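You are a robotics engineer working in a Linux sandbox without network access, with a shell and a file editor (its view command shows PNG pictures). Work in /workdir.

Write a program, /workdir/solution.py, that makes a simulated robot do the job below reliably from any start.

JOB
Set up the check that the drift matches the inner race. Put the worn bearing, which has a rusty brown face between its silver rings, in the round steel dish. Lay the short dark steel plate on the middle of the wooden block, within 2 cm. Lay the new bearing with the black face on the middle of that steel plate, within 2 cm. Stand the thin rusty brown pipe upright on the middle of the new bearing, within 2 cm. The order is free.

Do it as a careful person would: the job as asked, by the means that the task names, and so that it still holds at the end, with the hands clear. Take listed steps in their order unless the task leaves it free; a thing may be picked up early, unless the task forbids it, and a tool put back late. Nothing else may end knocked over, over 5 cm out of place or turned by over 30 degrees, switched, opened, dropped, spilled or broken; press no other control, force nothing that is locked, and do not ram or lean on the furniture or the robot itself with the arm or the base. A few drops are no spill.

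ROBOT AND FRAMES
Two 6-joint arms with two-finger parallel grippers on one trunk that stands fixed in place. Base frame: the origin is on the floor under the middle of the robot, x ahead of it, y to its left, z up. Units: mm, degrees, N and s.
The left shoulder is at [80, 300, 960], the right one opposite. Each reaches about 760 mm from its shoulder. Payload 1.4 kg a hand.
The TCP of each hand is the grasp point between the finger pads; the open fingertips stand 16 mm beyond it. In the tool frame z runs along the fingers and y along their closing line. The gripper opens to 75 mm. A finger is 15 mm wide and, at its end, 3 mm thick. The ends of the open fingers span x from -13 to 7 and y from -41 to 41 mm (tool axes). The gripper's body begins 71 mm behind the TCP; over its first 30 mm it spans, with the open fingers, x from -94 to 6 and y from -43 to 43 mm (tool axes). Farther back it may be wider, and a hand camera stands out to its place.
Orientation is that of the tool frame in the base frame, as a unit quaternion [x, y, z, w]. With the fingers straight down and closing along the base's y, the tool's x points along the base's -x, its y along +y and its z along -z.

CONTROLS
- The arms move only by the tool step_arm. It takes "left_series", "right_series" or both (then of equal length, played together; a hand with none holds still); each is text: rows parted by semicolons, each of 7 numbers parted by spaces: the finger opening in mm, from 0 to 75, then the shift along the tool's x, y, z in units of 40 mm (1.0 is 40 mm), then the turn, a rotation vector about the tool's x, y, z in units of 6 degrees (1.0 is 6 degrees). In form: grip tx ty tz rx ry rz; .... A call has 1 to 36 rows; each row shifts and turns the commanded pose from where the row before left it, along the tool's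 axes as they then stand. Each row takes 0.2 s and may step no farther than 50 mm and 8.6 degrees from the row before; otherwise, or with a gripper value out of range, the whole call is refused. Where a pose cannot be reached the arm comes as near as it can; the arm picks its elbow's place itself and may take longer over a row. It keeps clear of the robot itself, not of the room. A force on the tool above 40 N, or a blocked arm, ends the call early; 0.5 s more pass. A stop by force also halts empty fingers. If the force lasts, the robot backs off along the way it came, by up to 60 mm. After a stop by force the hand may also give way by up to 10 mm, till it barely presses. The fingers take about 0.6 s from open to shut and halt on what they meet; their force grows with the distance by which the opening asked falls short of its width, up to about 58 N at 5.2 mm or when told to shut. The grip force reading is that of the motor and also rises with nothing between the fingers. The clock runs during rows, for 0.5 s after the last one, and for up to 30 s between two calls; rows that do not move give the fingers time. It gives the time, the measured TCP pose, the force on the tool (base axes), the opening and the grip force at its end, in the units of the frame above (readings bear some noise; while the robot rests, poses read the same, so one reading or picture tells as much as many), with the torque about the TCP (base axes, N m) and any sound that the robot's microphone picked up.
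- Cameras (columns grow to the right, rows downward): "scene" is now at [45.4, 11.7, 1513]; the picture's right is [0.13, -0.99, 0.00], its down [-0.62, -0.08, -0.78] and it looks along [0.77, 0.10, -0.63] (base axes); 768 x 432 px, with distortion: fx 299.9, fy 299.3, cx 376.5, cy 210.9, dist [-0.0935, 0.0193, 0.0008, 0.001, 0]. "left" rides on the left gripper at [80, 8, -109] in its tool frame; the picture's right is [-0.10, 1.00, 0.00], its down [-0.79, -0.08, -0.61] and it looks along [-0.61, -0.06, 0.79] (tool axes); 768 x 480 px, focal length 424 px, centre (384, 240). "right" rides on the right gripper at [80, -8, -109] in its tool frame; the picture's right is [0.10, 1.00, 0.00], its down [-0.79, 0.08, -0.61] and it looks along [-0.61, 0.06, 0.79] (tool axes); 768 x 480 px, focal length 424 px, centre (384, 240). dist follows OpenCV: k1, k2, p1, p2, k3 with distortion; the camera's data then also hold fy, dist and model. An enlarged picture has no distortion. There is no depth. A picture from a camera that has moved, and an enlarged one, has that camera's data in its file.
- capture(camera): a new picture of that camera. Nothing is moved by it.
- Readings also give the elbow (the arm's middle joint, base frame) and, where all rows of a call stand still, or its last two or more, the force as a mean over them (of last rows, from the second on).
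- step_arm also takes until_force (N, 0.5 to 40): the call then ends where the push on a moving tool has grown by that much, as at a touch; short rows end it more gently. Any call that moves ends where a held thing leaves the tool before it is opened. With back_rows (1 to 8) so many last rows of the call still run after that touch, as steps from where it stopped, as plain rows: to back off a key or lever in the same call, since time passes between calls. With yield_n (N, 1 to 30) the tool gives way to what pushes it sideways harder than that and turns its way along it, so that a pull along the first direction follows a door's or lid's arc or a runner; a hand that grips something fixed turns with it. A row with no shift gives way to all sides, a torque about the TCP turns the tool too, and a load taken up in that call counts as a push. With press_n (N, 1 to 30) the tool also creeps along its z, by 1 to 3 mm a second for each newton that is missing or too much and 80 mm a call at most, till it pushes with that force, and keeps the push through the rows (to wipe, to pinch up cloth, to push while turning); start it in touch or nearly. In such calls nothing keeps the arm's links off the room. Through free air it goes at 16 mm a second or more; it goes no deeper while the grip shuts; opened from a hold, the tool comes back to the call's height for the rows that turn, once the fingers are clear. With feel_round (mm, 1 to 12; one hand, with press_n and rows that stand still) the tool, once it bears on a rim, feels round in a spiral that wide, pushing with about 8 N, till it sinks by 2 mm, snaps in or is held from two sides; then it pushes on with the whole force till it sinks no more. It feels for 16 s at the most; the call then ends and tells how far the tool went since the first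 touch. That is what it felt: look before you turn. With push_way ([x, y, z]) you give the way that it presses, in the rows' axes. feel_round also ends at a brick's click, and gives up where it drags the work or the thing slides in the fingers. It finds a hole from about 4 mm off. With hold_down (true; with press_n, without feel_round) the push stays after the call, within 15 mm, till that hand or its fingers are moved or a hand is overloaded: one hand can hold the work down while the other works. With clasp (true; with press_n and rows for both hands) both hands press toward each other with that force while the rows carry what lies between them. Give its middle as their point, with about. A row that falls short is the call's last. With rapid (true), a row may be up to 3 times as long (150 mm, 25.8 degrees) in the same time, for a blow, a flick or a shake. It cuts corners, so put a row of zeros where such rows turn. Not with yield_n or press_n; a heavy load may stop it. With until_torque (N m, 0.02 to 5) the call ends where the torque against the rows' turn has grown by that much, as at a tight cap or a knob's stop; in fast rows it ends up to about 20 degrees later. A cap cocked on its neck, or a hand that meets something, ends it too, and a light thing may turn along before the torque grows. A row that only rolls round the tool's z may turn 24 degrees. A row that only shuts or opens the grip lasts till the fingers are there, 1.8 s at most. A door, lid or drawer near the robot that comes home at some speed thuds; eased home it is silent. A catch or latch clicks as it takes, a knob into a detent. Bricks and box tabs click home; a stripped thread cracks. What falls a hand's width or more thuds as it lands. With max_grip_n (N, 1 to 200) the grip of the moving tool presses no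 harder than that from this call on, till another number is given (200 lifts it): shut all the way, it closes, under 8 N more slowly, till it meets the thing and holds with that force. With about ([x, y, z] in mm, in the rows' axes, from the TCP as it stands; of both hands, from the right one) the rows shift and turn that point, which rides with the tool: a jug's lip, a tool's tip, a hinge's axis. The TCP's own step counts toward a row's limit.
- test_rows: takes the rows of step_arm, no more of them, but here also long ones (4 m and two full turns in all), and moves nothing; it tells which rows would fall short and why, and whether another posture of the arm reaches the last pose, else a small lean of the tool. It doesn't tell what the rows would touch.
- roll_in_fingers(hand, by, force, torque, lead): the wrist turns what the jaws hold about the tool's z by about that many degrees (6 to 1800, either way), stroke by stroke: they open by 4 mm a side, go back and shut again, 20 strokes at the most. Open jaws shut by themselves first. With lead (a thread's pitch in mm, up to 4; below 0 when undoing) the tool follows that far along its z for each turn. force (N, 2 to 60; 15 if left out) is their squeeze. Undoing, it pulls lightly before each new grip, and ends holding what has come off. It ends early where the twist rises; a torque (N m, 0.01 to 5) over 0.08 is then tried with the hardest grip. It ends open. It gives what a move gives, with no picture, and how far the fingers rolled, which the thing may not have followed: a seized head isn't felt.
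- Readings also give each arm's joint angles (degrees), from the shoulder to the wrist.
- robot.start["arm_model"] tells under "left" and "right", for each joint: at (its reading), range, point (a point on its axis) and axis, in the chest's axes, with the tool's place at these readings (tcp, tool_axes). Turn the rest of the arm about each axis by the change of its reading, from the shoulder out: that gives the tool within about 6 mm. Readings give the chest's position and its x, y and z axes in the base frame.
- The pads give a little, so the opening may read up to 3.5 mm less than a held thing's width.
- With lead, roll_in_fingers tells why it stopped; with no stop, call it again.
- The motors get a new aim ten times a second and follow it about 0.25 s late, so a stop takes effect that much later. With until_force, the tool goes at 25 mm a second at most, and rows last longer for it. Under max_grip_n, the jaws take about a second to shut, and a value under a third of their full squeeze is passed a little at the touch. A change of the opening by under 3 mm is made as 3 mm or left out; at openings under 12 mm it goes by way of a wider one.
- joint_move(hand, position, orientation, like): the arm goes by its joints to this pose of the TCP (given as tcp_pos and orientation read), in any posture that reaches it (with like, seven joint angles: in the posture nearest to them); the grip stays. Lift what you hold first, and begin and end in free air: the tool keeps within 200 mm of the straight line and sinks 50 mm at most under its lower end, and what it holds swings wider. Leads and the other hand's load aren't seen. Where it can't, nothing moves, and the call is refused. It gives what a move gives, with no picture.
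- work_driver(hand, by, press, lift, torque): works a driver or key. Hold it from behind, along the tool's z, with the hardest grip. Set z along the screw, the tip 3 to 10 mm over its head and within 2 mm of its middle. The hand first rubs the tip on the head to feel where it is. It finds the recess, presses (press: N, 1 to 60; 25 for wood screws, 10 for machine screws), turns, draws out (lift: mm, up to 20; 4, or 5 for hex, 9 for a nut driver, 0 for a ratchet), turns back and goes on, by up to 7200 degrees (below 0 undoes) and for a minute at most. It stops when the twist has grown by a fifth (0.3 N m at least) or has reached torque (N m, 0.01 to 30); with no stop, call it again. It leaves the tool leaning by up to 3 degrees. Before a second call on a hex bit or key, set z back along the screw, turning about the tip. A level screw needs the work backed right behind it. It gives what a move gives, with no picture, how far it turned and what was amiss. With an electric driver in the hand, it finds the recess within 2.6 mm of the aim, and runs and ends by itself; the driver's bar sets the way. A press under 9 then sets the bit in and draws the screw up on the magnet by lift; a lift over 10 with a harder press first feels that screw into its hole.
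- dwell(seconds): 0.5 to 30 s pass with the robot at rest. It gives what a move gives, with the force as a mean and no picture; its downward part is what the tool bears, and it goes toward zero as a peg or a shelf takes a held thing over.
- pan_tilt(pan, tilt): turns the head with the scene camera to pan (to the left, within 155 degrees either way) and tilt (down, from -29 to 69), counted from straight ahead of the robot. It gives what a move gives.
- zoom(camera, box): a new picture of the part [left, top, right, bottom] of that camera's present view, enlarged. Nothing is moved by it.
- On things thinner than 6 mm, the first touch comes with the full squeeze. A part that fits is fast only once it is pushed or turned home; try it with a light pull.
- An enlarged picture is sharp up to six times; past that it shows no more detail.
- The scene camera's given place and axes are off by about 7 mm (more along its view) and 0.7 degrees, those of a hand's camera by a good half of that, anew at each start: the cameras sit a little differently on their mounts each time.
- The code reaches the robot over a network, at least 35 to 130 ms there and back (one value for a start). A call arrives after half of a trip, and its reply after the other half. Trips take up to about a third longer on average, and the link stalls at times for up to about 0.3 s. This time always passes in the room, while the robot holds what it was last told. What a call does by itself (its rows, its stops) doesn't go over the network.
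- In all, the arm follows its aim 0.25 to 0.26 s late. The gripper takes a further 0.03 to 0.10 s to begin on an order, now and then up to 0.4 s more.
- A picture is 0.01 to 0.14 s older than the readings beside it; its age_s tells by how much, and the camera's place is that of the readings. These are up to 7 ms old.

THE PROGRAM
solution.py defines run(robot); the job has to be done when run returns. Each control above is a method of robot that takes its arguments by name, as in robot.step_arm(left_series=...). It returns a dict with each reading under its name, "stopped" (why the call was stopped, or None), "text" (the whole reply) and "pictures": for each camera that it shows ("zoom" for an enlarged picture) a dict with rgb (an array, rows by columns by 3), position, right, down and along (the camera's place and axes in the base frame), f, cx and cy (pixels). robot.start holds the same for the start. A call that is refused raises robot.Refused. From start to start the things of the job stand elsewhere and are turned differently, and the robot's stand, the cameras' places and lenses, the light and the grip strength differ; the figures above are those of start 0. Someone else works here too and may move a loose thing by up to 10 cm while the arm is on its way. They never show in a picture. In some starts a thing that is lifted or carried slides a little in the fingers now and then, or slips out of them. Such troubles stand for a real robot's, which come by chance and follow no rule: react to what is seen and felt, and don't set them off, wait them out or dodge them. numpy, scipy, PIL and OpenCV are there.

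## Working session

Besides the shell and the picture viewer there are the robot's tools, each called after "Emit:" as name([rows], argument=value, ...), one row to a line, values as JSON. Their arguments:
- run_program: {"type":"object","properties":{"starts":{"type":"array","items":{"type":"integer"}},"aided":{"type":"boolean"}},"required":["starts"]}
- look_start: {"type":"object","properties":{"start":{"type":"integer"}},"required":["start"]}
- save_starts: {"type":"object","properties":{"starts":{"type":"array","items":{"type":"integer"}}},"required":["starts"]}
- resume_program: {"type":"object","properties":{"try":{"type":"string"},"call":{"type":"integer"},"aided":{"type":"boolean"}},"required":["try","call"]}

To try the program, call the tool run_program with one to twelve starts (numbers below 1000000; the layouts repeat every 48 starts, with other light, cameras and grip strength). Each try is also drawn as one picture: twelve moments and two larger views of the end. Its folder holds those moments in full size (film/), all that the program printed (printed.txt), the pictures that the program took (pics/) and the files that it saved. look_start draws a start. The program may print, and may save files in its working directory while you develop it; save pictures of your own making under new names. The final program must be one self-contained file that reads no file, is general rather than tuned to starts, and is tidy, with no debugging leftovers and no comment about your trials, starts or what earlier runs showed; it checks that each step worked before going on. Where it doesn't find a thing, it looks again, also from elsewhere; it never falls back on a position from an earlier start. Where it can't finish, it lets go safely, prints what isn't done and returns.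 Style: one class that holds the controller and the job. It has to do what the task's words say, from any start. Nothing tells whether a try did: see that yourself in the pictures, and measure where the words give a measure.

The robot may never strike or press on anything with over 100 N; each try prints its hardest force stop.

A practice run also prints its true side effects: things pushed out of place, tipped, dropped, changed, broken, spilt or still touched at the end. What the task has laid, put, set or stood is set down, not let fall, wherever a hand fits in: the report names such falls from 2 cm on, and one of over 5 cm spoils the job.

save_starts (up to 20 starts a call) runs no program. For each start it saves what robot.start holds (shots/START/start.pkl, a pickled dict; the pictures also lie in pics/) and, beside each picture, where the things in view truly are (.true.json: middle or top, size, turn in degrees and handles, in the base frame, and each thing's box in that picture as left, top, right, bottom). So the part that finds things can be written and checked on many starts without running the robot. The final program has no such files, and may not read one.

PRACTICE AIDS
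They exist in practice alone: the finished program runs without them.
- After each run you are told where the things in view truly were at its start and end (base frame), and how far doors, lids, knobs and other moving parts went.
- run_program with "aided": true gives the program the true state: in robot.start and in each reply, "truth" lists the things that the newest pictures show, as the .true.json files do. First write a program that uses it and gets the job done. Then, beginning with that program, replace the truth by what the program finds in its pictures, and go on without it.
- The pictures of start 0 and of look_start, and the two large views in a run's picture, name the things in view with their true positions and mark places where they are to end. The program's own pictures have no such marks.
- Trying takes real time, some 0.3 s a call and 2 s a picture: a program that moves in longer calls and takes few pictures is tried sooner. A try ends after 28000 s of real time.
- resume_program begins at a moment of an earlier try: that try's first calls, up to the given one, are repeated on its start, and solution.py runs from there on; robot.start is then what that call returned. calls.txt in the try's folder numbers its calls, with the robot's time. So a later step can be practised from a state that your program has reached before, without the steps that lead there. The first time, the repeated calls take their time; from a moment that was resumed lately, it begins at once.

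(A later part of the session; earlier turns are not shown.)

Emit:
run_program(starts=[200,201,202,203,204,205,206,207,208,209,210,211])

```text
start 200: the program ran to its end; ended at 347 s after 198 calls; force stops 0; side effects: none; picture: runs/038_start200/film.png
truly, at the start (base frame, mm): worn bearing middle [624.0, 56.0, 866.0], turned -19.0 degrees; dish top [590.0, 218.0, 874.0], turned -1.0 degrees; short press plate middle [536.0, -189.0, 866.0], turned -90.0 degrees; hardwood block top [620.0, -84.0, 898.0], turned -90.0 degrees; new bearing middle [558.0, 49.0, 866.0], turned -94.0 degrees; steel drift pipe middle [524.0, -326.0, 872.0], turned -85.0 degrees; steel parts dish middle [590.0, 218.0, 881.0], turned -1.0 degrees; new bearing inner race middle [558.0, 49.0, 866.0], turned to 0.0 degrees (shut 0.0, open 360.0); hardwood block middle [620.0, -84.0, 879.0], turned -90.0 degrees; worn bearing inner race middle [624.0, 56.0, 866.0], turned to 0.0 degrees (shut 0.0, open 360.0); long nut driver middle [748.0, 337.0, 871.0], turned -90.0 degrees
truly, at the end (base frame, mm): worn bearing middle [595.0, 219.0, 880.0], turned -11.0 degrees; dish top [590.0, 218.0, 874.0], turned -1.0 degrees; short press plate middle [623.0, -81.0, 904.0], turned -149.0 degrees; hardwood block top [620.0, -84.0, 898.0], turned -90.0 degrees; new bearing middle [624.0, -83.0, 916.0], turned -114.0 degrees; steel drift pipe middle [623.0, -82.0, 990.0], turned 29.0 degrees; steel parts dish middle [590.0, 218.0, 881.0], turned -1.0 degrees; worn bearing inner race middle [595.0, 219.0, 880.0], turned to -0.0 degrees (shut 0.0, open 360.0); long nut driver middle [748.0, 337.0, 871.0], turned -90.0 degrees
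truly, parts that move: new bearing inner race turns from 0 (shut) to 360 (open) degrees: 0 at the start, 0 to 1.1 on the way, 1.1 at the end; worn bearing inner race turns from 0 (shut) to 360 (open) degrees: 0 at the start, 0 to 0 on the way, -0 at the end; repair kit box lid turns from 0 (shut) to 150 (open) degrees: -0 at the start, -0 to -0 on the way, -0 at the end; front puller jaw turns from -6 (shut) to 28 (open) degrees: -0.3 at the start, -0.3 to -0.3 on the way, -0.3 at the end

start 201: the program ran to its end; ended at 432 s after 229 calls; force stops 0; side effects: worn bearing was let fall 2 cm into its place; picture: runs/038_start201/film.png
truly, at the start (base frame, mm): worn bearing middle [631.0, 3.0, 866.0], turned -151.0 degrees; dish top [600.0, 220.0, 874.0], turned 92.0 degrees; short press plate middle [496.0, -104.0, 866.0], turned -90.0 degrees; hardwood block top [620.0, -119.0, 898.0], turned -90.0 degrees; new bearing middle [559.0, -20.0, 866.0], turned -36.0 degrees; steel drift pipe middle [524.0, -226.0, 872.0], turned -85.0 degrees; steel parts dish middle [600.0, 220.0, 881.0], turned 92.0 degrees; hardwood block middle [620.0, -119.0, 879.0], turned -90.0 degrees; new bearing inner race middle [559.0, -20.0, 866.0], turned to 0.0 degrees (shut 0.0, open 360.0); worn bearing inner race middle [631.0, 3.0, 866.0], turned to 0.0 degrees (shut 0.0, open 360.0); long nut driver middle [748.0, 437.0, 871.0], turned -90.0 degrees
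truly, at the end (base frame, mm): worn bearing middle [611.0, 210.0, 880.0], turned -143.0 degrees; dish top [600.0, 220.0, 874.0], turned 92.0 degrees; short press plate middle [620.0, -120.0, 904.0], turned -159.0 degrees; hardwood block top [620.0, -119.0, 898.0], turned -90.0 degrees; new bearing middle [624.0, -121.0, 916.0], turned -46.0 degrees; steel drift pipe middle [623.0, -119.0, 990.0], turned 35.0 degrees; steel parts dish middle [600.0, 220.0, 881.0], turned 92.0 degrees; worn bearing inner race middle [611.0, 210.0, 880.0], turned to 0.2 degrees (shut 0.0, open 360.0); long nut driver middle [748.0, 437.0, 871.0], turned -90.0 degrees; housing screw middle [715.0, -690.0, 864.0], turned -10.0 degrees
truly, parts that move: new bearing inner race turns from 0 (shut) to 360 (open) degrees: 0 at the start, -2.6 to 0 on the way, -2.6 at the end; worn bearing inner race turns from 0 (shut) to 360 (open) degrees: 0 at the start, 0 to 0.2 on the way, 0.2 at the end; shaft seal box lid turns from 0 (shut) to 150 (open) degrees: -0 at the start, -0 to -0 on the way, -0 at the end; repair kit box lid turns from 0 (shut) to 150 (open) degrees: -0 at the start, -0 to -0 on the way, -0 at the end; front puller jaw turns from -6 (shut) to 28 (open) degrees: -0.3 at the start, -0.3 to -0.3 on the way, -0.3 at the end
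Looking again: the worn isn't seen where it was.

start 202: the program ran to its end; ended at 407 s after 239 calls; force stops 0; side effects: none; picture: runs/038_start202/film.png
truly, at the start (base frame, mm): worn bearing middle [650.0, -16.0, 866.0], turned -90.0 degrees; dish top [583.0, 217.0, 874.0], turned -32.0 degrees; short press plate middle [502.0, -86.0, 866.0], turned -90.0 degrees; hardwood block top [620.0, -136.0, 898.0], turned -90.0 degrees; new bearing middle [585.0, -33.0, 866.0], turned 98.0 degrees; steel drift pipe middle [524.0, -226.0, 872.0], turned -85.0 degrees; steel parts dish middle [583.0, 217.0, 881.0], turned -32.0 degrees; hardwood block middle [620.0, -136.0, 879.0], turned -90.0 degrees; new bearing inner race middle [585.0, -33.0, 866.0], turned to 0.0 degrees (shut 0.0, open 360.0); worn bearing inner race middle [650.0, -16.0, 866.0], turned to 0.0 degrees (shut 0.0, open 360.0); long nut driver middle [748.0, 437.0, 871.0], turned -90.0 degrees
truly, at the end (base frame, mm): worn bearing middle [578.0, 220.0, 880.0], turned -80.0 degrees; dish top [583.0, 217.0, 874.0], turned -32.0 degrees; short press plate middle [620.0, -136.0, 904.0], turned -160.0 degrees; hardwood block top [620.0, -136.0, 898.0], turned -90.0 degrees; new bearing middle [621.0, -137.0, 916.0], turned 108.0 degrees; steel drift pipe middle [618.0, -136.0, 990.0], turned 55.0 degrees; worn bearing inner race middle [578.0, 220.0, 880.0], turned to 0.0 degrees (shut 0.0, open 360.0); steel parts dish middle [583.0, 217.0, 881.0], turned -32.0 degrees; long nut driver middle [748.0, 437.0, 871.0], turned -90.0 degrees; housing screw middle [715.0, -690.0, 864.0], turned -10.0 degrees
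truly, parts that move: new bearing inner race turns from 0 (shut) to 360 (open) degrees: 0 at the start, -0.3 to 0.2 on the way, 0 at the end; worn bearing inner race turns from 0 (shut) to 360 (open) degrees: 0 at the start, 0 to 0 on the way, 0 at the end; front puller jaw turns from -6 (shut) to 28 (open) degrees: -0.3 at the start, -0.3 to -0.3 on the way, -0.3 at the end
Looking again: the right arm was stopped: stopped in row 5 (right hand): the held thing left the tool; the commanded pose is now the measured one.

start 203: the program ran to its end; ended at 356 s after 198 calls; force stops 0; side effects: none; picture: runs/038_start203/film.png
truly, at the start (base frame, mm): worn bearing middle [628.0, 162.0, 866.0], turned 3.0 degrees; short press plate middle [529.0, -30.0, 866.0], turned -90.0 degrees; hardwood block top [620.0, 40.0, 898.0], turned -90.0 degrees; new bearing middle [554.0, 153.0, 866.0], turned 39.0 degrees; steel drift pipe middle [524.0, -176.0, 872.0], turned -85.0 degrees; steel parts dish middle [577.0, 387.0, 881.0], turned -92.0 degrees; new bearing inner race middle [554.0, 153.0, 866.0], turned to 0.0 degrees (shut 0.0, open 360.0); worn bearing inner race middle [628.0, 162.0, 866.0], turned to 0.0 degrees (shut 0.0, open 360.0); hardwood block middle [620.0, 40.0, 879.0], turned -90.0 degrees
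truly, at the end (base frame, mm): worn bearing middle [582.0, 388.0, 880.0], turned 23.0 degrees; dish top [577.0, 387.0, 874.0], turned -92.0 degrees; short press plate middle [621.0, 40.0, 904.0], turned -29.0 degrees; hardwood block top [620.0, 40.0, 898.0], turned -90.0 degrees; new bearing middle [623.0, 39.0, 916.0], turned 30.0 degrees; steel drift pipe middle [622.0, 41.0, 990.0], turned 54.0 degrees; steel parts dish middle [577.0, 387.0, 881.0], turned -92.0 degrees; worn bearing inner race middle [582.0, 388.0, 880.0], turned to 0.0 degrees (shut 0.0, open 360.0); housing screw middle [715.0, -640.0, 864.0], turned -10.0 degrees; long nut driver middle [748.0, 487.0, 871.0], turned -90.0 degrees; housing screw middle [723.0, -675.0, 864.0], turned -1.0 degrees
truly, parts that move: new bearing inner race turns from 0 (shut) to 360 (open) degrees: 0 at the start, 0 to 0 on the way, -0 at the end; worn bearing inner race turns from 0 (shut) to 360 (open) degrees: 0 at the start, 0 to 0 on the way, 0 at the end; repair kit box lid turns from 0 (shut) to 150 (open) degrees: -0 at the start, -0 to -0 on the way, -0 at the end; front puller jaw turns from -6 (shut) to 28 (open) degrees: -0.3 at the start, -0.3 to -0.3 on the way, -0.3 at the end; upper puller jaw turns from -6 (shut) to 28 (open) degrees: 21 at the start, 21 to 21 on the way, 21 at the end; puller spindle slides from -60 (shut) to 2 (open) mm: 0 at the start, 0 to 0 on the way, 0 at the end

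start 204: the program ran to its end; ended at 371 s after 201 calls; force stops 0; side effects: none; picture: runs/038_start204/film.png
truly, at the start (base frame, mm): worn bearing middle [650.0, 93.0, 866.0], turned -90.0 degrees; dish top [584.0, 294.0, 874.0], turned -179.0 degrees; short press plate middle [534.0, -41.0, 866.0], turned -90.0 degrees; hardwood block top [620.0, -27.0, 898.0], turned -90.0 degrees; new bearing middle [565.0, 110.0, 866.0], turned -4.0 degrees; steel drift pipe middle [524.0, -226.0, 872.0], turned -85.0 degrees; steel parts dish middle [584.0, 294.0, 881.0], turned -179.0 degrees; new bearing inner race middle [565.0, 110.0, 866.0], turned to 0.0 degrees (shut 0.0, open 360.0); worn bearing inner race middle [650.0, 93.0, 866.0], turned to 0.0 degrees (shut 0.0, open 360.0); hardwood block middle [620.0, -27.0, 879.0], turned -90.0 degrees; long nut driver middle [748.0, 437.0, 871.0], turned -90.0 degrees
truly, at the end (base frame, mm): worn bearing middle [593.0, 295.0, 880.0], turned -70.0 degrees; dish top [584.0, 294.0, 874.0], turned -179.0 degrees; short press plate middle [627.0, -21.0, 904.0], turned -158.0 degrees; hardwood block top [620.0, -27.0, 898.0], turned -90.0 degrees; new bearing middle [630.0, -26.0, 916.0], turned -13.0 degrees; steel drift pipe middle [630.0, -27.0, 990.0], turned 49.0 degrees; steel parts dish middle [584.0, 294.0, 881.0], turned -179.0 degrees; worn bearing inner race middle [593.0, 295.0, 880.0], turned to -0.0 degrees (shut 0.0, open 360.0); long nut driver middle [748.0, 437.0, 871.0], turned -90.0 degrees; housing screw middle [715.0, -690.0, 864.0], turned -10.0 degrees
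truly, parts that move: new bearing inner race turns from 0 (shut) to 360 (open) degrees: 0 at the start, 0 to 0 on the way, 0 at the end; worn bearing inner race turns from 0 (shut) to 360 (open) degrees: 0 at the start, 0 to 0 on the way, -0 at the end; repair kit box lid turns from 0 (shut) to 150 (open) degrees: -0 at the start, -0 to -0 on the way, -0 at the end; front puller jaw turns from -6 (shut) to 28 (open) degrees: -0.3 at the start, -0.3 to -0.3 on the way, -0.3 at the end

start 205: the program ran to its end; ended at 357 s after 199 calls; force stops 0; side effects: none; picture: runs/038_start205/film.png
truly, at the start (base frame, mm): worn bearing middle [637.0, -7.0, 866.0], turned -74.0 degrees; dish top [570.0, 143.0, 874.0], turned 0.0 degrees; short press plate middle [512.0, -134.0, 866.0], turned -90.0 degrees; hardwood block top [620.0, -144.0, 898.0], turned -90.0 degrees; new bearing middle [553.0, -3.0, 866.0], turned 83.0 degrees; steel drift pipe middle [524.0, -276.0, 872.0], turned -85.0 degrees; steel parts dish middle [570.0, 143.0, 881.0], turned 0.0 degrees; hardwood block middle [620.0, -144.0, 879.0], turned -90.0 degrees; new bearing inner race middle [553.0, -3.0, 866.0], turned to 0.0 degrees (shut 0.0, open 360.0); long nut driver middle [748.0, 387.0, 871.0], turned -90.0 degrees; worn bearing inner race middle [637.0, -7.0, 866.0], turned to 0.0 degrees (shut 0.0, open 360.0)
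truly, at the end (base frame, mm): worn bearing middle [574.0, 144.0, 880.0], turned -62.0 degrees; dish top [570.0, 143.0, 874.0], turned 0.0 degrees; short press plate middle [620.0, -145.0, 904.0], turned -160.0 degrees; hardwood block top [620.0, -144.0, 898.0], turned -90.0 degrees; new bearing middle [620.0, -146.0, 916.0], turned 71.0 degrees; steel drift pipe middle [619.0, -146.0, 990.0], turned 20.0 degrees; long nut driver middle [748.0, 387.0, 871.0], turned -90.0 degrees; worn bearing inner race middle [574.0, 144.0, 880.0], turned to 0.0 degrees (shut 0.0, open 360.0); steel parts dish middle [570.0, 143.0, 881.0], turned 0.0 degrees
truly, parts that move: new bearing inner race turns from 0 (shut) to 360 (open) degrees: 0 at the start, -0.1 to 0.1 on the way, 0 at the end; worn bearing inner race turns from 0 (shut) to 360 (open) degrees: 0 at the start, 0 to 0 on the way, 0 at the end; front puller jaw turns from -6 (shut) to 28 (open) degrees: -0.3 at the start, -0.3 to -0.3 on the way, -0.3 at the end

start 206: the program ran to its end; ended at 404 s after 215 calls; force stops 0; side effects: none; picture: runs/038_start206/film.png
truly, at the start (base frame, mm): worn bearing middle [657.0, 39.0, 866.0], turned -16.0 degrees; dish top [614.0, 216.0, 874.0], turned -95.0 degrees; short press plate middle [502.0, -97.0, 866.0], turned -90.0 degrees; hardwood block top [620.0, -95.0, 898.0], turned -90.0 degrees; new bearing middle [566.0, 38.0, 866.0], turned 166.0 degrees; steel drift pipe middle [524.0, -226.0, 872.0], turned -85.0 degrees; steel parts dish middle [614.0, 216.0, 881.0], turned -95.0 degrees; hardwood block middle [620.0, -95.0, 879.0], turned -90.0 degrees; new bearing inner race middle [566.0, 38.0, 866.0], turned to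 0.0 degrees (shut 0.0, open 360.0); worn bearing inner race middle [657.0, 39.0, 866.0], turned to 0.0 degrees (shut 0.0, open 360.0); long nut driver middle [748.0, 437.0, 871.0], turned -90.0 degrees
truly, at the end (base frame, mm): worn bearing middle [618.0, 217.0, 880.0], turned -12.0 degrees; dish top [614.0, 216.0, 874.0], turned -95.0 degrees; short press plate middle [621.0, -94.0, 904.0], turned -159.0 degrees; hardwood block top [620.0, -95.0, 898.0], turned -90.0 degrees; new bearing middle [624.0, -96.0, 916.0], turned 155.0 degrees; steel drift pipe middle [624.0, -98.0, 990.0], turned -7.0 degrees; worn bearing inner race middle [618.0, 217.0, 880.0], turned to -0.0 degrees (shut 0.0, open 360.0); steel parts dish middle [614.0, 216.0, 881.0], turned -95.0 degrees; long nut driver middle [748.0, 437.0, 871.0], turned -90.0 degrees; housing screw middle [715.0, -690.0, 864.0], turned -10.0 degrees
truly, parts that move: new bearing inner race turns from 0 (shut) to 360 (open) degrees: 0 at the start, -0.5 to 0 on the way, -0.2 at the end; worn bearing inner race turns from 0 (shut) to 360 (open) degrees: 0 at the start, 0 to 0 on the way, -0 at the end; repair kit box lid turns from 0 (shut) to 150 (open) degrees: -0 at the start, -0 to -0 on the way, -0 at the end; shaft seal box lid turns from 0 (shut) to 150 (open) degrees: -0 at the start, -0 to -0 on the way, -0 at the end; bearing box lid turns from 0 (shut) to 150 (open) degrees: -0 at the start, -0 to -0 on the way, -0 at the end; front puller jaw turns from -6 (shut) to 28 (open) degrees: -0.3 at the start, -0.3 to -0.3 on the way, -0.3 at the end
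Looking again: the left arm was stopped: stopped in row 7 (left hand): the held thing left the tool; the commanded pose is now the measured one.

start 207: the program ran to its end; ended at 488 s after 245 calls; force stops 1, the hardest at 40 N; side effects: none; picture: runs/038_start207/film.png
truly, at the start (base frame, mm): worn bearing middle [699.0, 10.0, 866.0], turned 38.0 degrees; dish top [653.0, 251.0, 874.0], turned -96.0 degrees; short press plate middle [551.0, -74.0, 866.0], turned -90.0 degrees; hardwood block top [644.0, -100.0, 898.0], turned -90.0 degrees; new bearing middle [609.0, 3.0, 866.0], turned -23.0 degrees; steel drift pipe middle [574.0, -276.0, 872.0], turned -85.0 degrees; steel parts dish middle [653.0, 251.0, 881.0], turned -96.0 degrees; hardwood block middle [644.0, -100.0, 879.0], turned -90.0 degrees; new bearing inner race middle [609.0, 3.0, 866.0], turned to 0.0 degrees (shut 0.0, open 360.0); long nut driver middle [798.0, 387.0, 871.0], turned -90.0 degrees; worn bearing inner race middle [699.0, 10.0, 866.0], turned to 0.0 degrees (shut 0.0, open 360.0)
truly, at the end (base frame, mm): worn bearing middle [655.0, 252.0, 880.0], turned 64.0 degrees; dish top [653.0, 251.0, 874.0], turned -96.0 degrees; short press plate middle [642.0, -99.0, 904.0], turned -160.0 degrees; hardwood block top [644.0, -100.0, 898.0], turned -90.0 degrees; new bearing middle [642.0, -99.0, 916.0], turned -16.0 degrees; steel drift pipe middle [642.0, -98.0, 990.0], turned -154.0 degrees; worn bearing inner race middle [655.0, 252.0, 880.0], turned to 0.9 degrees (shut 0.0, open 360.0); steel parts dish middle [653.0, 251.0, 881.0], turned -96.0 degrees
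truly, parts that move: new bearing inner race turns from 0 (shut) to 360 (open) degrees: 0 at the start, 0 to 0.2 on the way, 0.2 at the end; worn bearing inner race turns from 0 (shut) to 360 (open) degrees: 0 at the start, 0 to 0.9 on the way, 0.9 at the end; front puller jaw turns from -6 (shut) to 28 (open) degrees: -0.3 at the start, -0.3 to -0.3 on the way, -0.3 at the end; puller spindle slides from -60 (shut) to 2 (open) mm: 0 at the start, 0 to 0 on the way, 0 at the end; upper puller jaw turns from -6 (shut) to 28 (open) degrees: 21 at the start, 21 to 21 on the way, 21 at the end
Looking again: the right arm was stopped: stopped in row 6 (right hand): the held thing left the tool; the commanded pose is now the measured one.
Looking again: the right arm was stopped: stopped in row 4 (right hand): the force on the tool passed its limit at 40 N (the readings are from after the stop); the commanded pose is now the measured one.

start 208: the program ran to its end; ended at 352 s after 199 calls; force stops 0; side effects: none; picture: runs/038_start208/film.png
truly, at the start (base frame, mm): worn bearing middle [633.0, 127.0, 866.0], turned -6.0 degrees; dish top [602.0, 336.0, 874.0], turned -116.0 degrees; short press plate middle [519.0, 128.0, 866.0], turned -90.0 degrees; hardwood block top [620.0, -4.0, 898.0], turned -90.0 degrees; new bearing middle [570.0, 116.0, 866.0], turned -90.0 degrees; steel drift pipe middle [524.0, -226.0, 872.0], turned -85.0 degrees; steel parts dish middle [602.0, 336.0, 881.0], turned -116.0 degrees; new bearing inner race middle [570.0, 116.0, 866.0], turned to 0.0 degrees (shut 0.0, open 360.0); worn bearing inner race middle [633.0, 127.0, 866.0], turned to 0.0 degrees (shut 0.0, open 360.0); hardwood block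 middle [620.0, -4.0, 879.0], turned -90.0 degrees; long nut driver middle [748.0, 437.0, 871.0], turned -90.0 degrees
truly, at the end (base frame, mm): worn bearing middle [607.0, 339.0, 880.0], turned 13.0 degrees; dish top [602.0, 336.0, 874.0], turned -116.0 degrees; short press plate middle [622.0, -4.0, 904.0], turned -30.0 degrees; hardwood block top [620.0, -4.0, 898.0], turned -90.0 degrees; new bearing middle [622.0, -3.0, 916.0], turned -99.0 degrees; steel drift pipe middle [622.0, -3.0, 990.0], turned 47.0 degrees; worn bearing inner race middle [607.0, 339.0, 880.0], turned to 0.0 degrees (shut 0.0, open 360.0); steel parts dish middle [602.0, 336.0, 881.0], turned -116.0 degrees; long nut driver middle [748.0, 437.0, 871.0], turned -90.0 degrees; housing screw middle [715.0, -690.0, 864.0], turned -10.0 degrees
truly, parts that move: new bearing inner race turns from 0 (shut) to 360 (open) degrees: 0 at the start, -0.4 to 0 on the way, -0.4 at the end; worn bearing inner race turns from 0 (shut) to 360 (open) degrees: 0 at the start, 0 to 0 on the way, 0 at the end; repair kit box lid turns from 0 (shut) to 150 (open) degrees: -0 at the start, -0 to -0 on the way, -0 at the end; front puller jaw turns from -6 (shut) to 28 (open) degrees: -0.3 at the start, -0.3 to -0.3 on the way, -0.3 at the end

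start 209: the program ran to its end; ended at 309 s after 175 calls; force stops 0; side effects: none; picture: runs/038_start209/film.png
truly, at the start (base frame, mm): worn bearing middle [657.0, 139.0, 866.0], turned 33.0 degrees; dish top [606.0, 281.0, 874.0], turned -91.0 degrees; short press plate middle [527.0, -44.0, 866.0], turned -90.0 degrees; hardwood block top [620.0, 1.0, 898.0], turned -90.0 degrees; new bearing middle [570.0, 139.0, 866.0], turned 100.0 degrees; steel drift pipe middle [524.0, -226.0, 872.0], turned -85.0 degrees; steel parts dish middle [606.0, 281.0, 881.0], turned -91.0 degrees; new bearing inner race middle [570.0, 139.0, 866.0], turned to 0.0 degrees (shut 0.0, open 360.0); worn bearing inner race middle [657.0, 139.0, 866.0], turned to 0.0 degrees (shut 0.0, open 360.0); hardwood block middle [620.0, 1.0, 879.0], turned -90.0 degrees; long nut driver middle [748.0, 437.0, 871.0], turned -90.0 degrees
truly, at the end (base frame, mm): worn bearing middle [608.0, 284.0, 880.0], turned 43.0 degrees; dish top [606.0, 281.0, 874.0], turned -91.0 degrees; short press plate middle [623.0, 1.0, 904.0], turned -150.0 degrees; hardwood block top [620.0, 1.0, 898.0], turned -90.0 degrees; new bearing middle [624.0, 0.0, 916.0], turned 91.0 degrees; steel drift pipe middle [744.0, -182.0, 873.0], turned -177.0 degrees; worn bearing inner race middle [608.0, 284.0, 880.0], turned to 0.0 degrees (shut 0.0, open 360.0); steel parts dish middle [606.0, 281.0, 881.0], turned -91.0 degrees; long nut driver middle [748.0, 437.0, 871.0], turned -90.0 degrees; housing screw middle [715.0, -690.0, 864.0], turned -10.0 degrees
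truly, parts that move: new bearing inner race turns from 0 (shut) to 360 (open) degrees: 0 at the start, 0 to 0 on the way, -0 at the end; worn bearing inner race turns from 0 (shut) to 360 (open) degrees: 0 at the start, 0 to 0 on the way, 0 at the end; repair kit box lid turns from 0 (shut) to 150 (open) degrees: -0 at the start, -0 to -0 on the way, -0 at the end; shaft seal box lid turns from 0 (shut) to 150 (open) degrees: -0 at the start, -0 to -0 on the way, -0 at the end; front puller jaw turns from -6 (shut) to 28 (open) degrees: -0.3 at the start, -0.3 to -0.3 on the way, -0.3 at the end; upper puller jaw turns from -6 (shut) to 28 (open) degrees: 21 at the start, 21 to 21 on the way, 21 at the end; puller spindle slides from -60 (shut) to 2 (open) mm: 0 at the start, 0 to 0 on the way, 0 at the end
Looking again: the right arm was stopped: stopped in row 9 (right hand): the held thing left the tool; the commanded pose is now the measured one.
Not done: the pipe isn't seen in its place on the new.

start 210: the program ran to its end; ended at 464 s after 246 calls; force stops 0; side effects: none; picture: runs/038_start210/film.png
truly, at the start (base frame, mm): worn bearing middle [562.0, 54.0, 866.0], turned -110.0 degrees; dish top [497.0, 278.0, 874.0], turned -131.0 degrees; short press plate middle [442.0, -102.0, 866.0], turned -90.0 degrees; hardwood block top [520.0, -80.0, 898.0], turned -90.0 degrees; new bearing middle [459.0, 29.0, 866.0], turned 23.0 degrees; steel drift pipe middle [424.0, -226.0, 872.0], turned -85.0 degrees; steel parts dish middle [497.0, 278.0, 881.0], turned -131.0 degrees; hardwood block middle [520.0, -80.0, 879.0], turned -90.0 degrees; new bearing inner race middle [459.0, 29.0, 866.0], turned to 0.0 degrees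 (shut 0.0, open 360.0); worn bearing inner race middle [562.0, 54.0, 866.0], turned to 0.0 degrees (shut 0.0, open 360.0); long nut driver middle [648.0, 437.0, 871.0], turned -90.0 degrees; pump seal plate middle [778.0, -295.0, 894.0], turned -105.0 degrees; chrome cap nut middle [807.0, -208.0, 868.0], turned -80.0 degrees; earth lug middle [812.0, -223.0, 866.0], turned -75.0 degrees
truly, at the end (base frame, mm): worn bearing middle [503.0, 280.0, 880.0], turned -89.0 degrees; dish top [497.0, 278.0, 874.0], turned -131.0 degrees; short press plate middle [520.0, -82.0, 904.0], turned -159.0 degrees; hardwood block top [521.0, -80.0, 898.0], turned -90.0 degrees; new bearing middle [518.0, -82.0, 916.0], turned 16.0 degrees; steel drift pipe middle [520.0, -83.0, 990.0], turned 41.0 degrees; worn bearing inner race middle [503.0, 280.0, 880.0], turned to -0.0 degrees (shut 0.0, open 360.0); steel parts dish middle [497.0, 278.0, 881.0], turned -131.0 degrees; long nut driver middle [648.0, 437.0, 871.0], turned -90.0 degrees; housing screw middle [615.0, -690.0, 864.0], turned -10.0 degrees; housing screw middle [623.0, -725.0, 864.0], turned -1.0 degrees; housing screw middle [615.0, -760.0, 864.0], turned 8.0 degrees; housing screw middle [623.0, -795.0, 864.0], turned 17.0 degrees; rubber mallet middle [750.0, 720.0, 889.0], turned -86.0 degrees
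truly, parts that move: new bearing inner race turns from 0 (shut) to 360 (open) degrees: 0 at the start, -2.3 to 0 on the way, -2.2 at the end; worn bearing inner race turns from 0 (shut) to 360 (open) degrees: 0 at the start, 0 to 0 on the way, -0 at the end; repair kit box lid turns from 0 (shut) to 150 (open) degrees: -0 at the start, -0 to -0 on the way, -0 at the end; shaft seal box lid turns from 0 (shut) to 150 (open) degrees: -0 at the start, -0 to -0 on the way, -0 at the end; bearing box lid turns from 0 (shut) to 150 (open) degrees: -0 at the start, -0 to -0 on the way, -0 at the end
Looking again: the left arm was stopped: stopped in row 7 (left hand): the held thing left the tool; the commanded pose is now the measured one.
Looking again: the right arm was stopped: stopped in row 6 (right hand): the held thing left the tool; the commanded pose is now the measured one.

start 211: the program ran to its end; ended at 386 s after 223 calls; force stops 0; side effects: none; picture: runs/038_start211/film.png
truly, at the start (base frame, mm): worn bearing middle [662.0, 68.0, 866.0], turned 103.0 degrees; dish top [595.0, 274.0, 874.0], turned -22.0 degrees; short press plate middle [507.0, -73.0, 866.0], turned -90.0 degrees; hardwood block top [620.0, -82.0, 898.0], turned -90.0 degrees; new bearing middle [558.0, 56.0, 866.0], turned 111.0 degrees; steel drift pipe middle [524.0, -226.0, 872.0], turned -85.0 degrees; steel parts dish middle [595.0, 274.0, 881.0], turned -22.0 degrees; new bearing inner race middle [558.0, 56.0, 866.0], turned to 0.0 degrees (shut 0.0, open 360.0); hardwood block middle [620.0, -82.0, 879.0], turned -90.0 degrees; worn bearing inner race middle [662.0, 68.0, 866.0], turned to 0.0 degrees (shut 0.0, open 360.0); long nut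 driver middle [748.0, 437.0, 871.0], turned -90.0 degrees
truly, at the end (base frame, mm): worn bearing middle [596.0, 274.0, 880.0], turned 125.0 degrees; dish top [595.0, 274.0, 874.0], turned -22.0 degrees; short press plate middle [622.0, -82.0, 904.0], turned -149.0 degrees; hardwood block top [620.0, -82.0, 898.0], turned -90.0 degrees; new bearing middle [623.0, -83.0, 916.0], turned 90.0 degrees; steel drift pipe middle [622.0, -83.0, 990.0], turned 87.0 degrees; worn bearing inner race middle [596.0, 274.0, 880.0], turned to -0.0 degrees (shut 0.0, open 360.0); steel parts dish middle [595.0, 274.0, 881.0], turned -22.0 degrees; long nut driver middle [748.0, 437.0, 871.0], turned -90.0 degrees; housing screw middle [715.0, -690.0, 864.0], turned -10.0 degrees
truly, parts that move: new bearing inner race turns from 0 (shut) to 360 (open) degrees: 0 at the start, -0.1 to 0.2 on the way, 0.2 at the end; worn bearing inner race turns from 0 (shut) to 360 (open) degrees: 0 at the start, 0 to 0 on the way, -0 at the end
Looking again: the right arm was stopped: stopped in row 9 (right hand): the held thing left the tool; the commanded pose is now the measured one.
```

```bash
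cd /workdir && cp solution.py final_a.py; tail -16 runs/038_start209/calls.txt | tr '\n' ';'; echo; ls runs/038_start209/pics | tail -5; echo; grep -n -v step_arm runs/038_start201/calls.txt | awk -F: '{print $2}' | head -50 | tr '\n' ';'; echo; grep -v step_arm runs/038_start207/calls.txt | tail -62 | tr '\n' ';'
```

```text
160 281.7 s step_arm;161 283.2 s step_arm;162 284.6 s step_arm;163 285.8 s step_arm;164 287.6 s step_arm;165 289.4 s step_arm;166 290.8 s step_arm;167 290.8 s capture;168 293.4 s step_arm;169 294.8 s step_arm;170 297.0 s step_arm;171 304.2 s step_arm;172 304.3 s zoom;173 304.4 s zoom;174 308.5 s zoom;175 308.7 s zoom;
205_zoom.png
206_zoom.json
206_zoom.png
207_zoom.json
207_zoom.png

5 11.9 s pan_tilt;6 11.9 s capture;7 12.0 s zoom;8 12.2 s zoom;9 12.4 s zoom;10 12.5 s zoom;11 16.6 s zoom;12 16.8 s zoom;14 23.5 s capture;17 37.3 s capture;20 54.9 s capture;23 60.3 s capture;27 71.9 s zoom;28 72.0 s zoom;29 75.9 s zoom;30 76.0 s zoom;32 87.0 s capture;35 92.1 s capture;48 107.5 s capture;50 112.7 s capture;54 119.2 s capture;60 132.1 s zoom;61 132.2 s zoom;62 136.5 s zoom;63 136.6 s zoom;65 144.3 s capture;69 151.3 s capture;81 165.2 s capture;83 168.0 s capture;86 173.3 s capture;95 190.7 s zoom;96 190.8 s zoom;97 194.5 s zoom;98 194.7 s zoom;100 204.2 s capture;103 209.0 s capture;113 232.2 s zoom;114 232.3 s zoom;115 236.5 s zoom;116 236.7 s zoom;118 244.8 s capture;123 251.7 s capture;138 268.4 s capture;140 272.1 s capture;148 289.2 s zoom;149 289.3 s zoom;150 293.2 s zoom;151 293.4 s zoom;153 299.3 s capture;156 304.3 s capture;
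36 77.1 s capture;42 85.1 s capture;51 101.4 s zoom;52 101.6 s zoom;53 105.4 s zoom;54 105.6 s zoom;56 113.5 s capture;62 121.0 s capture;70 132.5 s capture;72 135.2 s capture;75 140.3 s capture;83 156.5 s zoom;84 156.7 s zoom;85 160.7 s zoom;86 160.9 s zoom;88 169.9 s capture;91 175.2 s capture;103 201.0 s zoom;104 201.1 s zoom;105 205.2 s zoom;106 205.4 s zoom;108 213.1 s capture;112 219.1 s capture;124 235.1 s capture;126 239.2 s capture;136 257.9 s zoom;137 258.0 s zoom;138 261.6 s zoom;139 261.8 s zoom;141 267.2 s capture;144 272.1 s capture;155 286.4 s capture;165 310.8 s zoom;166 310.9 s zoom;167 315.0 s zoom;168 315.1 s zoom;170 321.4 s capture;173 326.4 s capture;186 349.2 s zoom;187 349.4 s zoom;188 353.7 s zoom;189 353.9 s zoom;191 387.1 s capture;196 399.8 s zoom;197 399.9 s zoom;198 403.8 s zoom;199 404.0 s zoom;201 409.9 s capture;204 414.5 s capture;216 430.9 s capture;218 439.0 s capture;222 450.2 s capture;223 451.3 s capture;224 451.8 s zoom;227 455.0 s capture;228 455.5 s zoom;233 461.6 s capture;234 462.0 s zoom;242 483.9 s zoom;243 484.2 s zoom;244 488.1 s zoom;245 488.3 s zoom;
```

View /workdir/runs/038_start209/film.png

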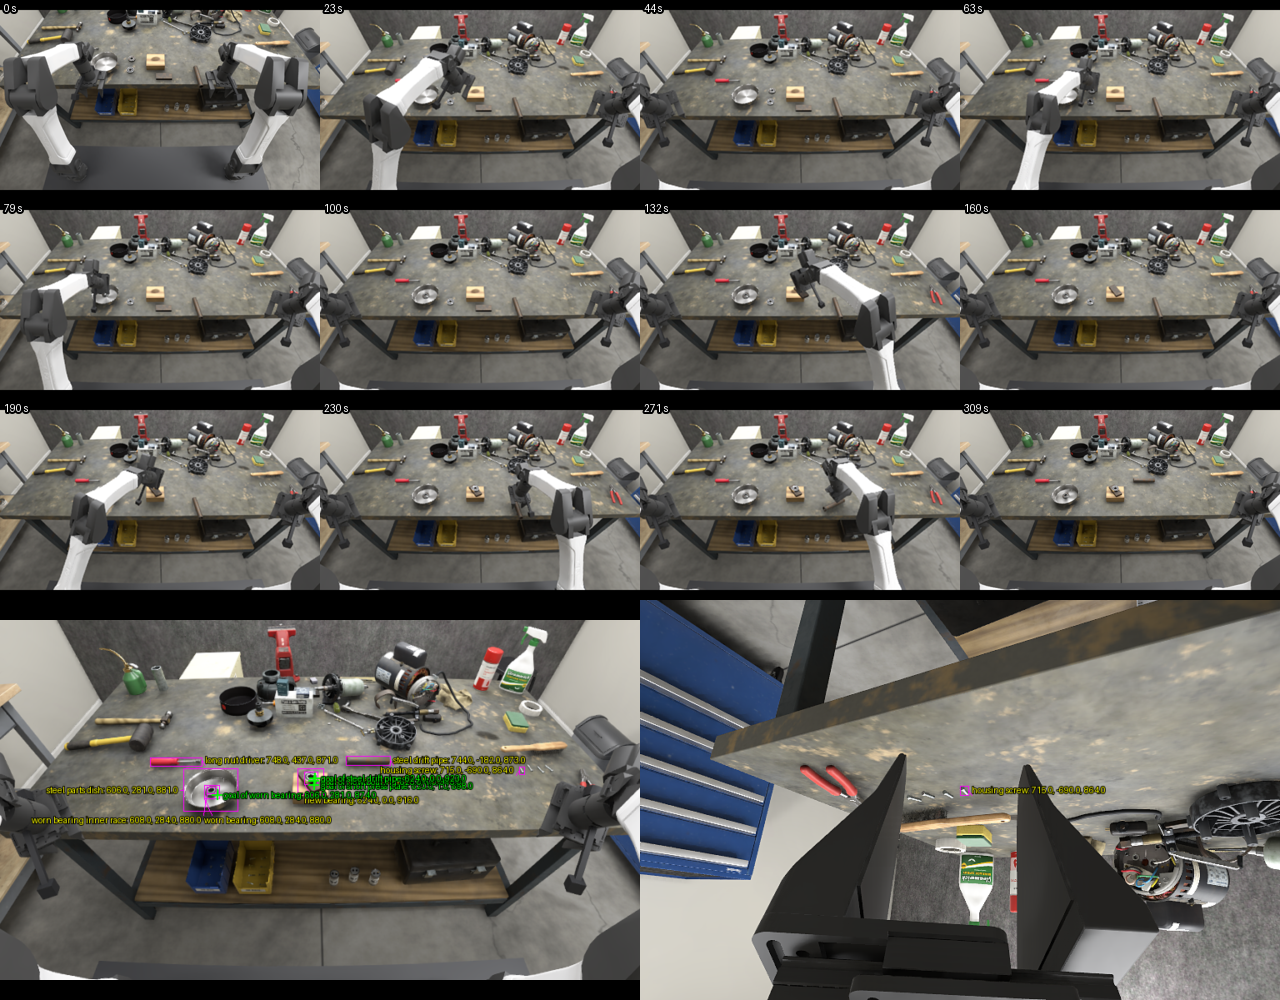

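```bash
cd /workdir; ls; wc -l src/*.py solution.py; cmp solution.py final_a.py && echo same
```

```text
an1.py
an2.py
an3.py
an4.py
chk.py
data.py
dev.py
dr.py
ed.py
f1.txt
f2.txt
feas.py
final.sh
final_a.py
fing.py
fing2.py
fing3.py
kin.py
lab.py
lg.sh
loc.pkl
loc.py
loc2.py
mk.sh
mont.py
pics
rs.sh
runs
sd.py
sd2.py
sd3.py
sd4.py
sd5.py
sd6.py
shots
solution.py
src
src_v1
src_v2
src_v3
src_v4
src_v5
st.sh
start0
sv.py
sz.py
t1.py
t10.py
t11.py
t12.py
t13.py
t2.py
t3.py
t4.py
t5.py
t6.py
t7.py
t8.py
t9.py
tab.py
v
xr.sh
   330 src/a_head.py
   148 src/b_vision.py
   142 src/c_hand.py
    54 src/collect.py
   238 src/d_scene.py
   269 src/e_plan.py
   311 src/f_job.py
    15 src/x_base.py
    38 src/x_touch.py
    70 src/z_dev.py
  1419 solution.py
  3034 total
same
```

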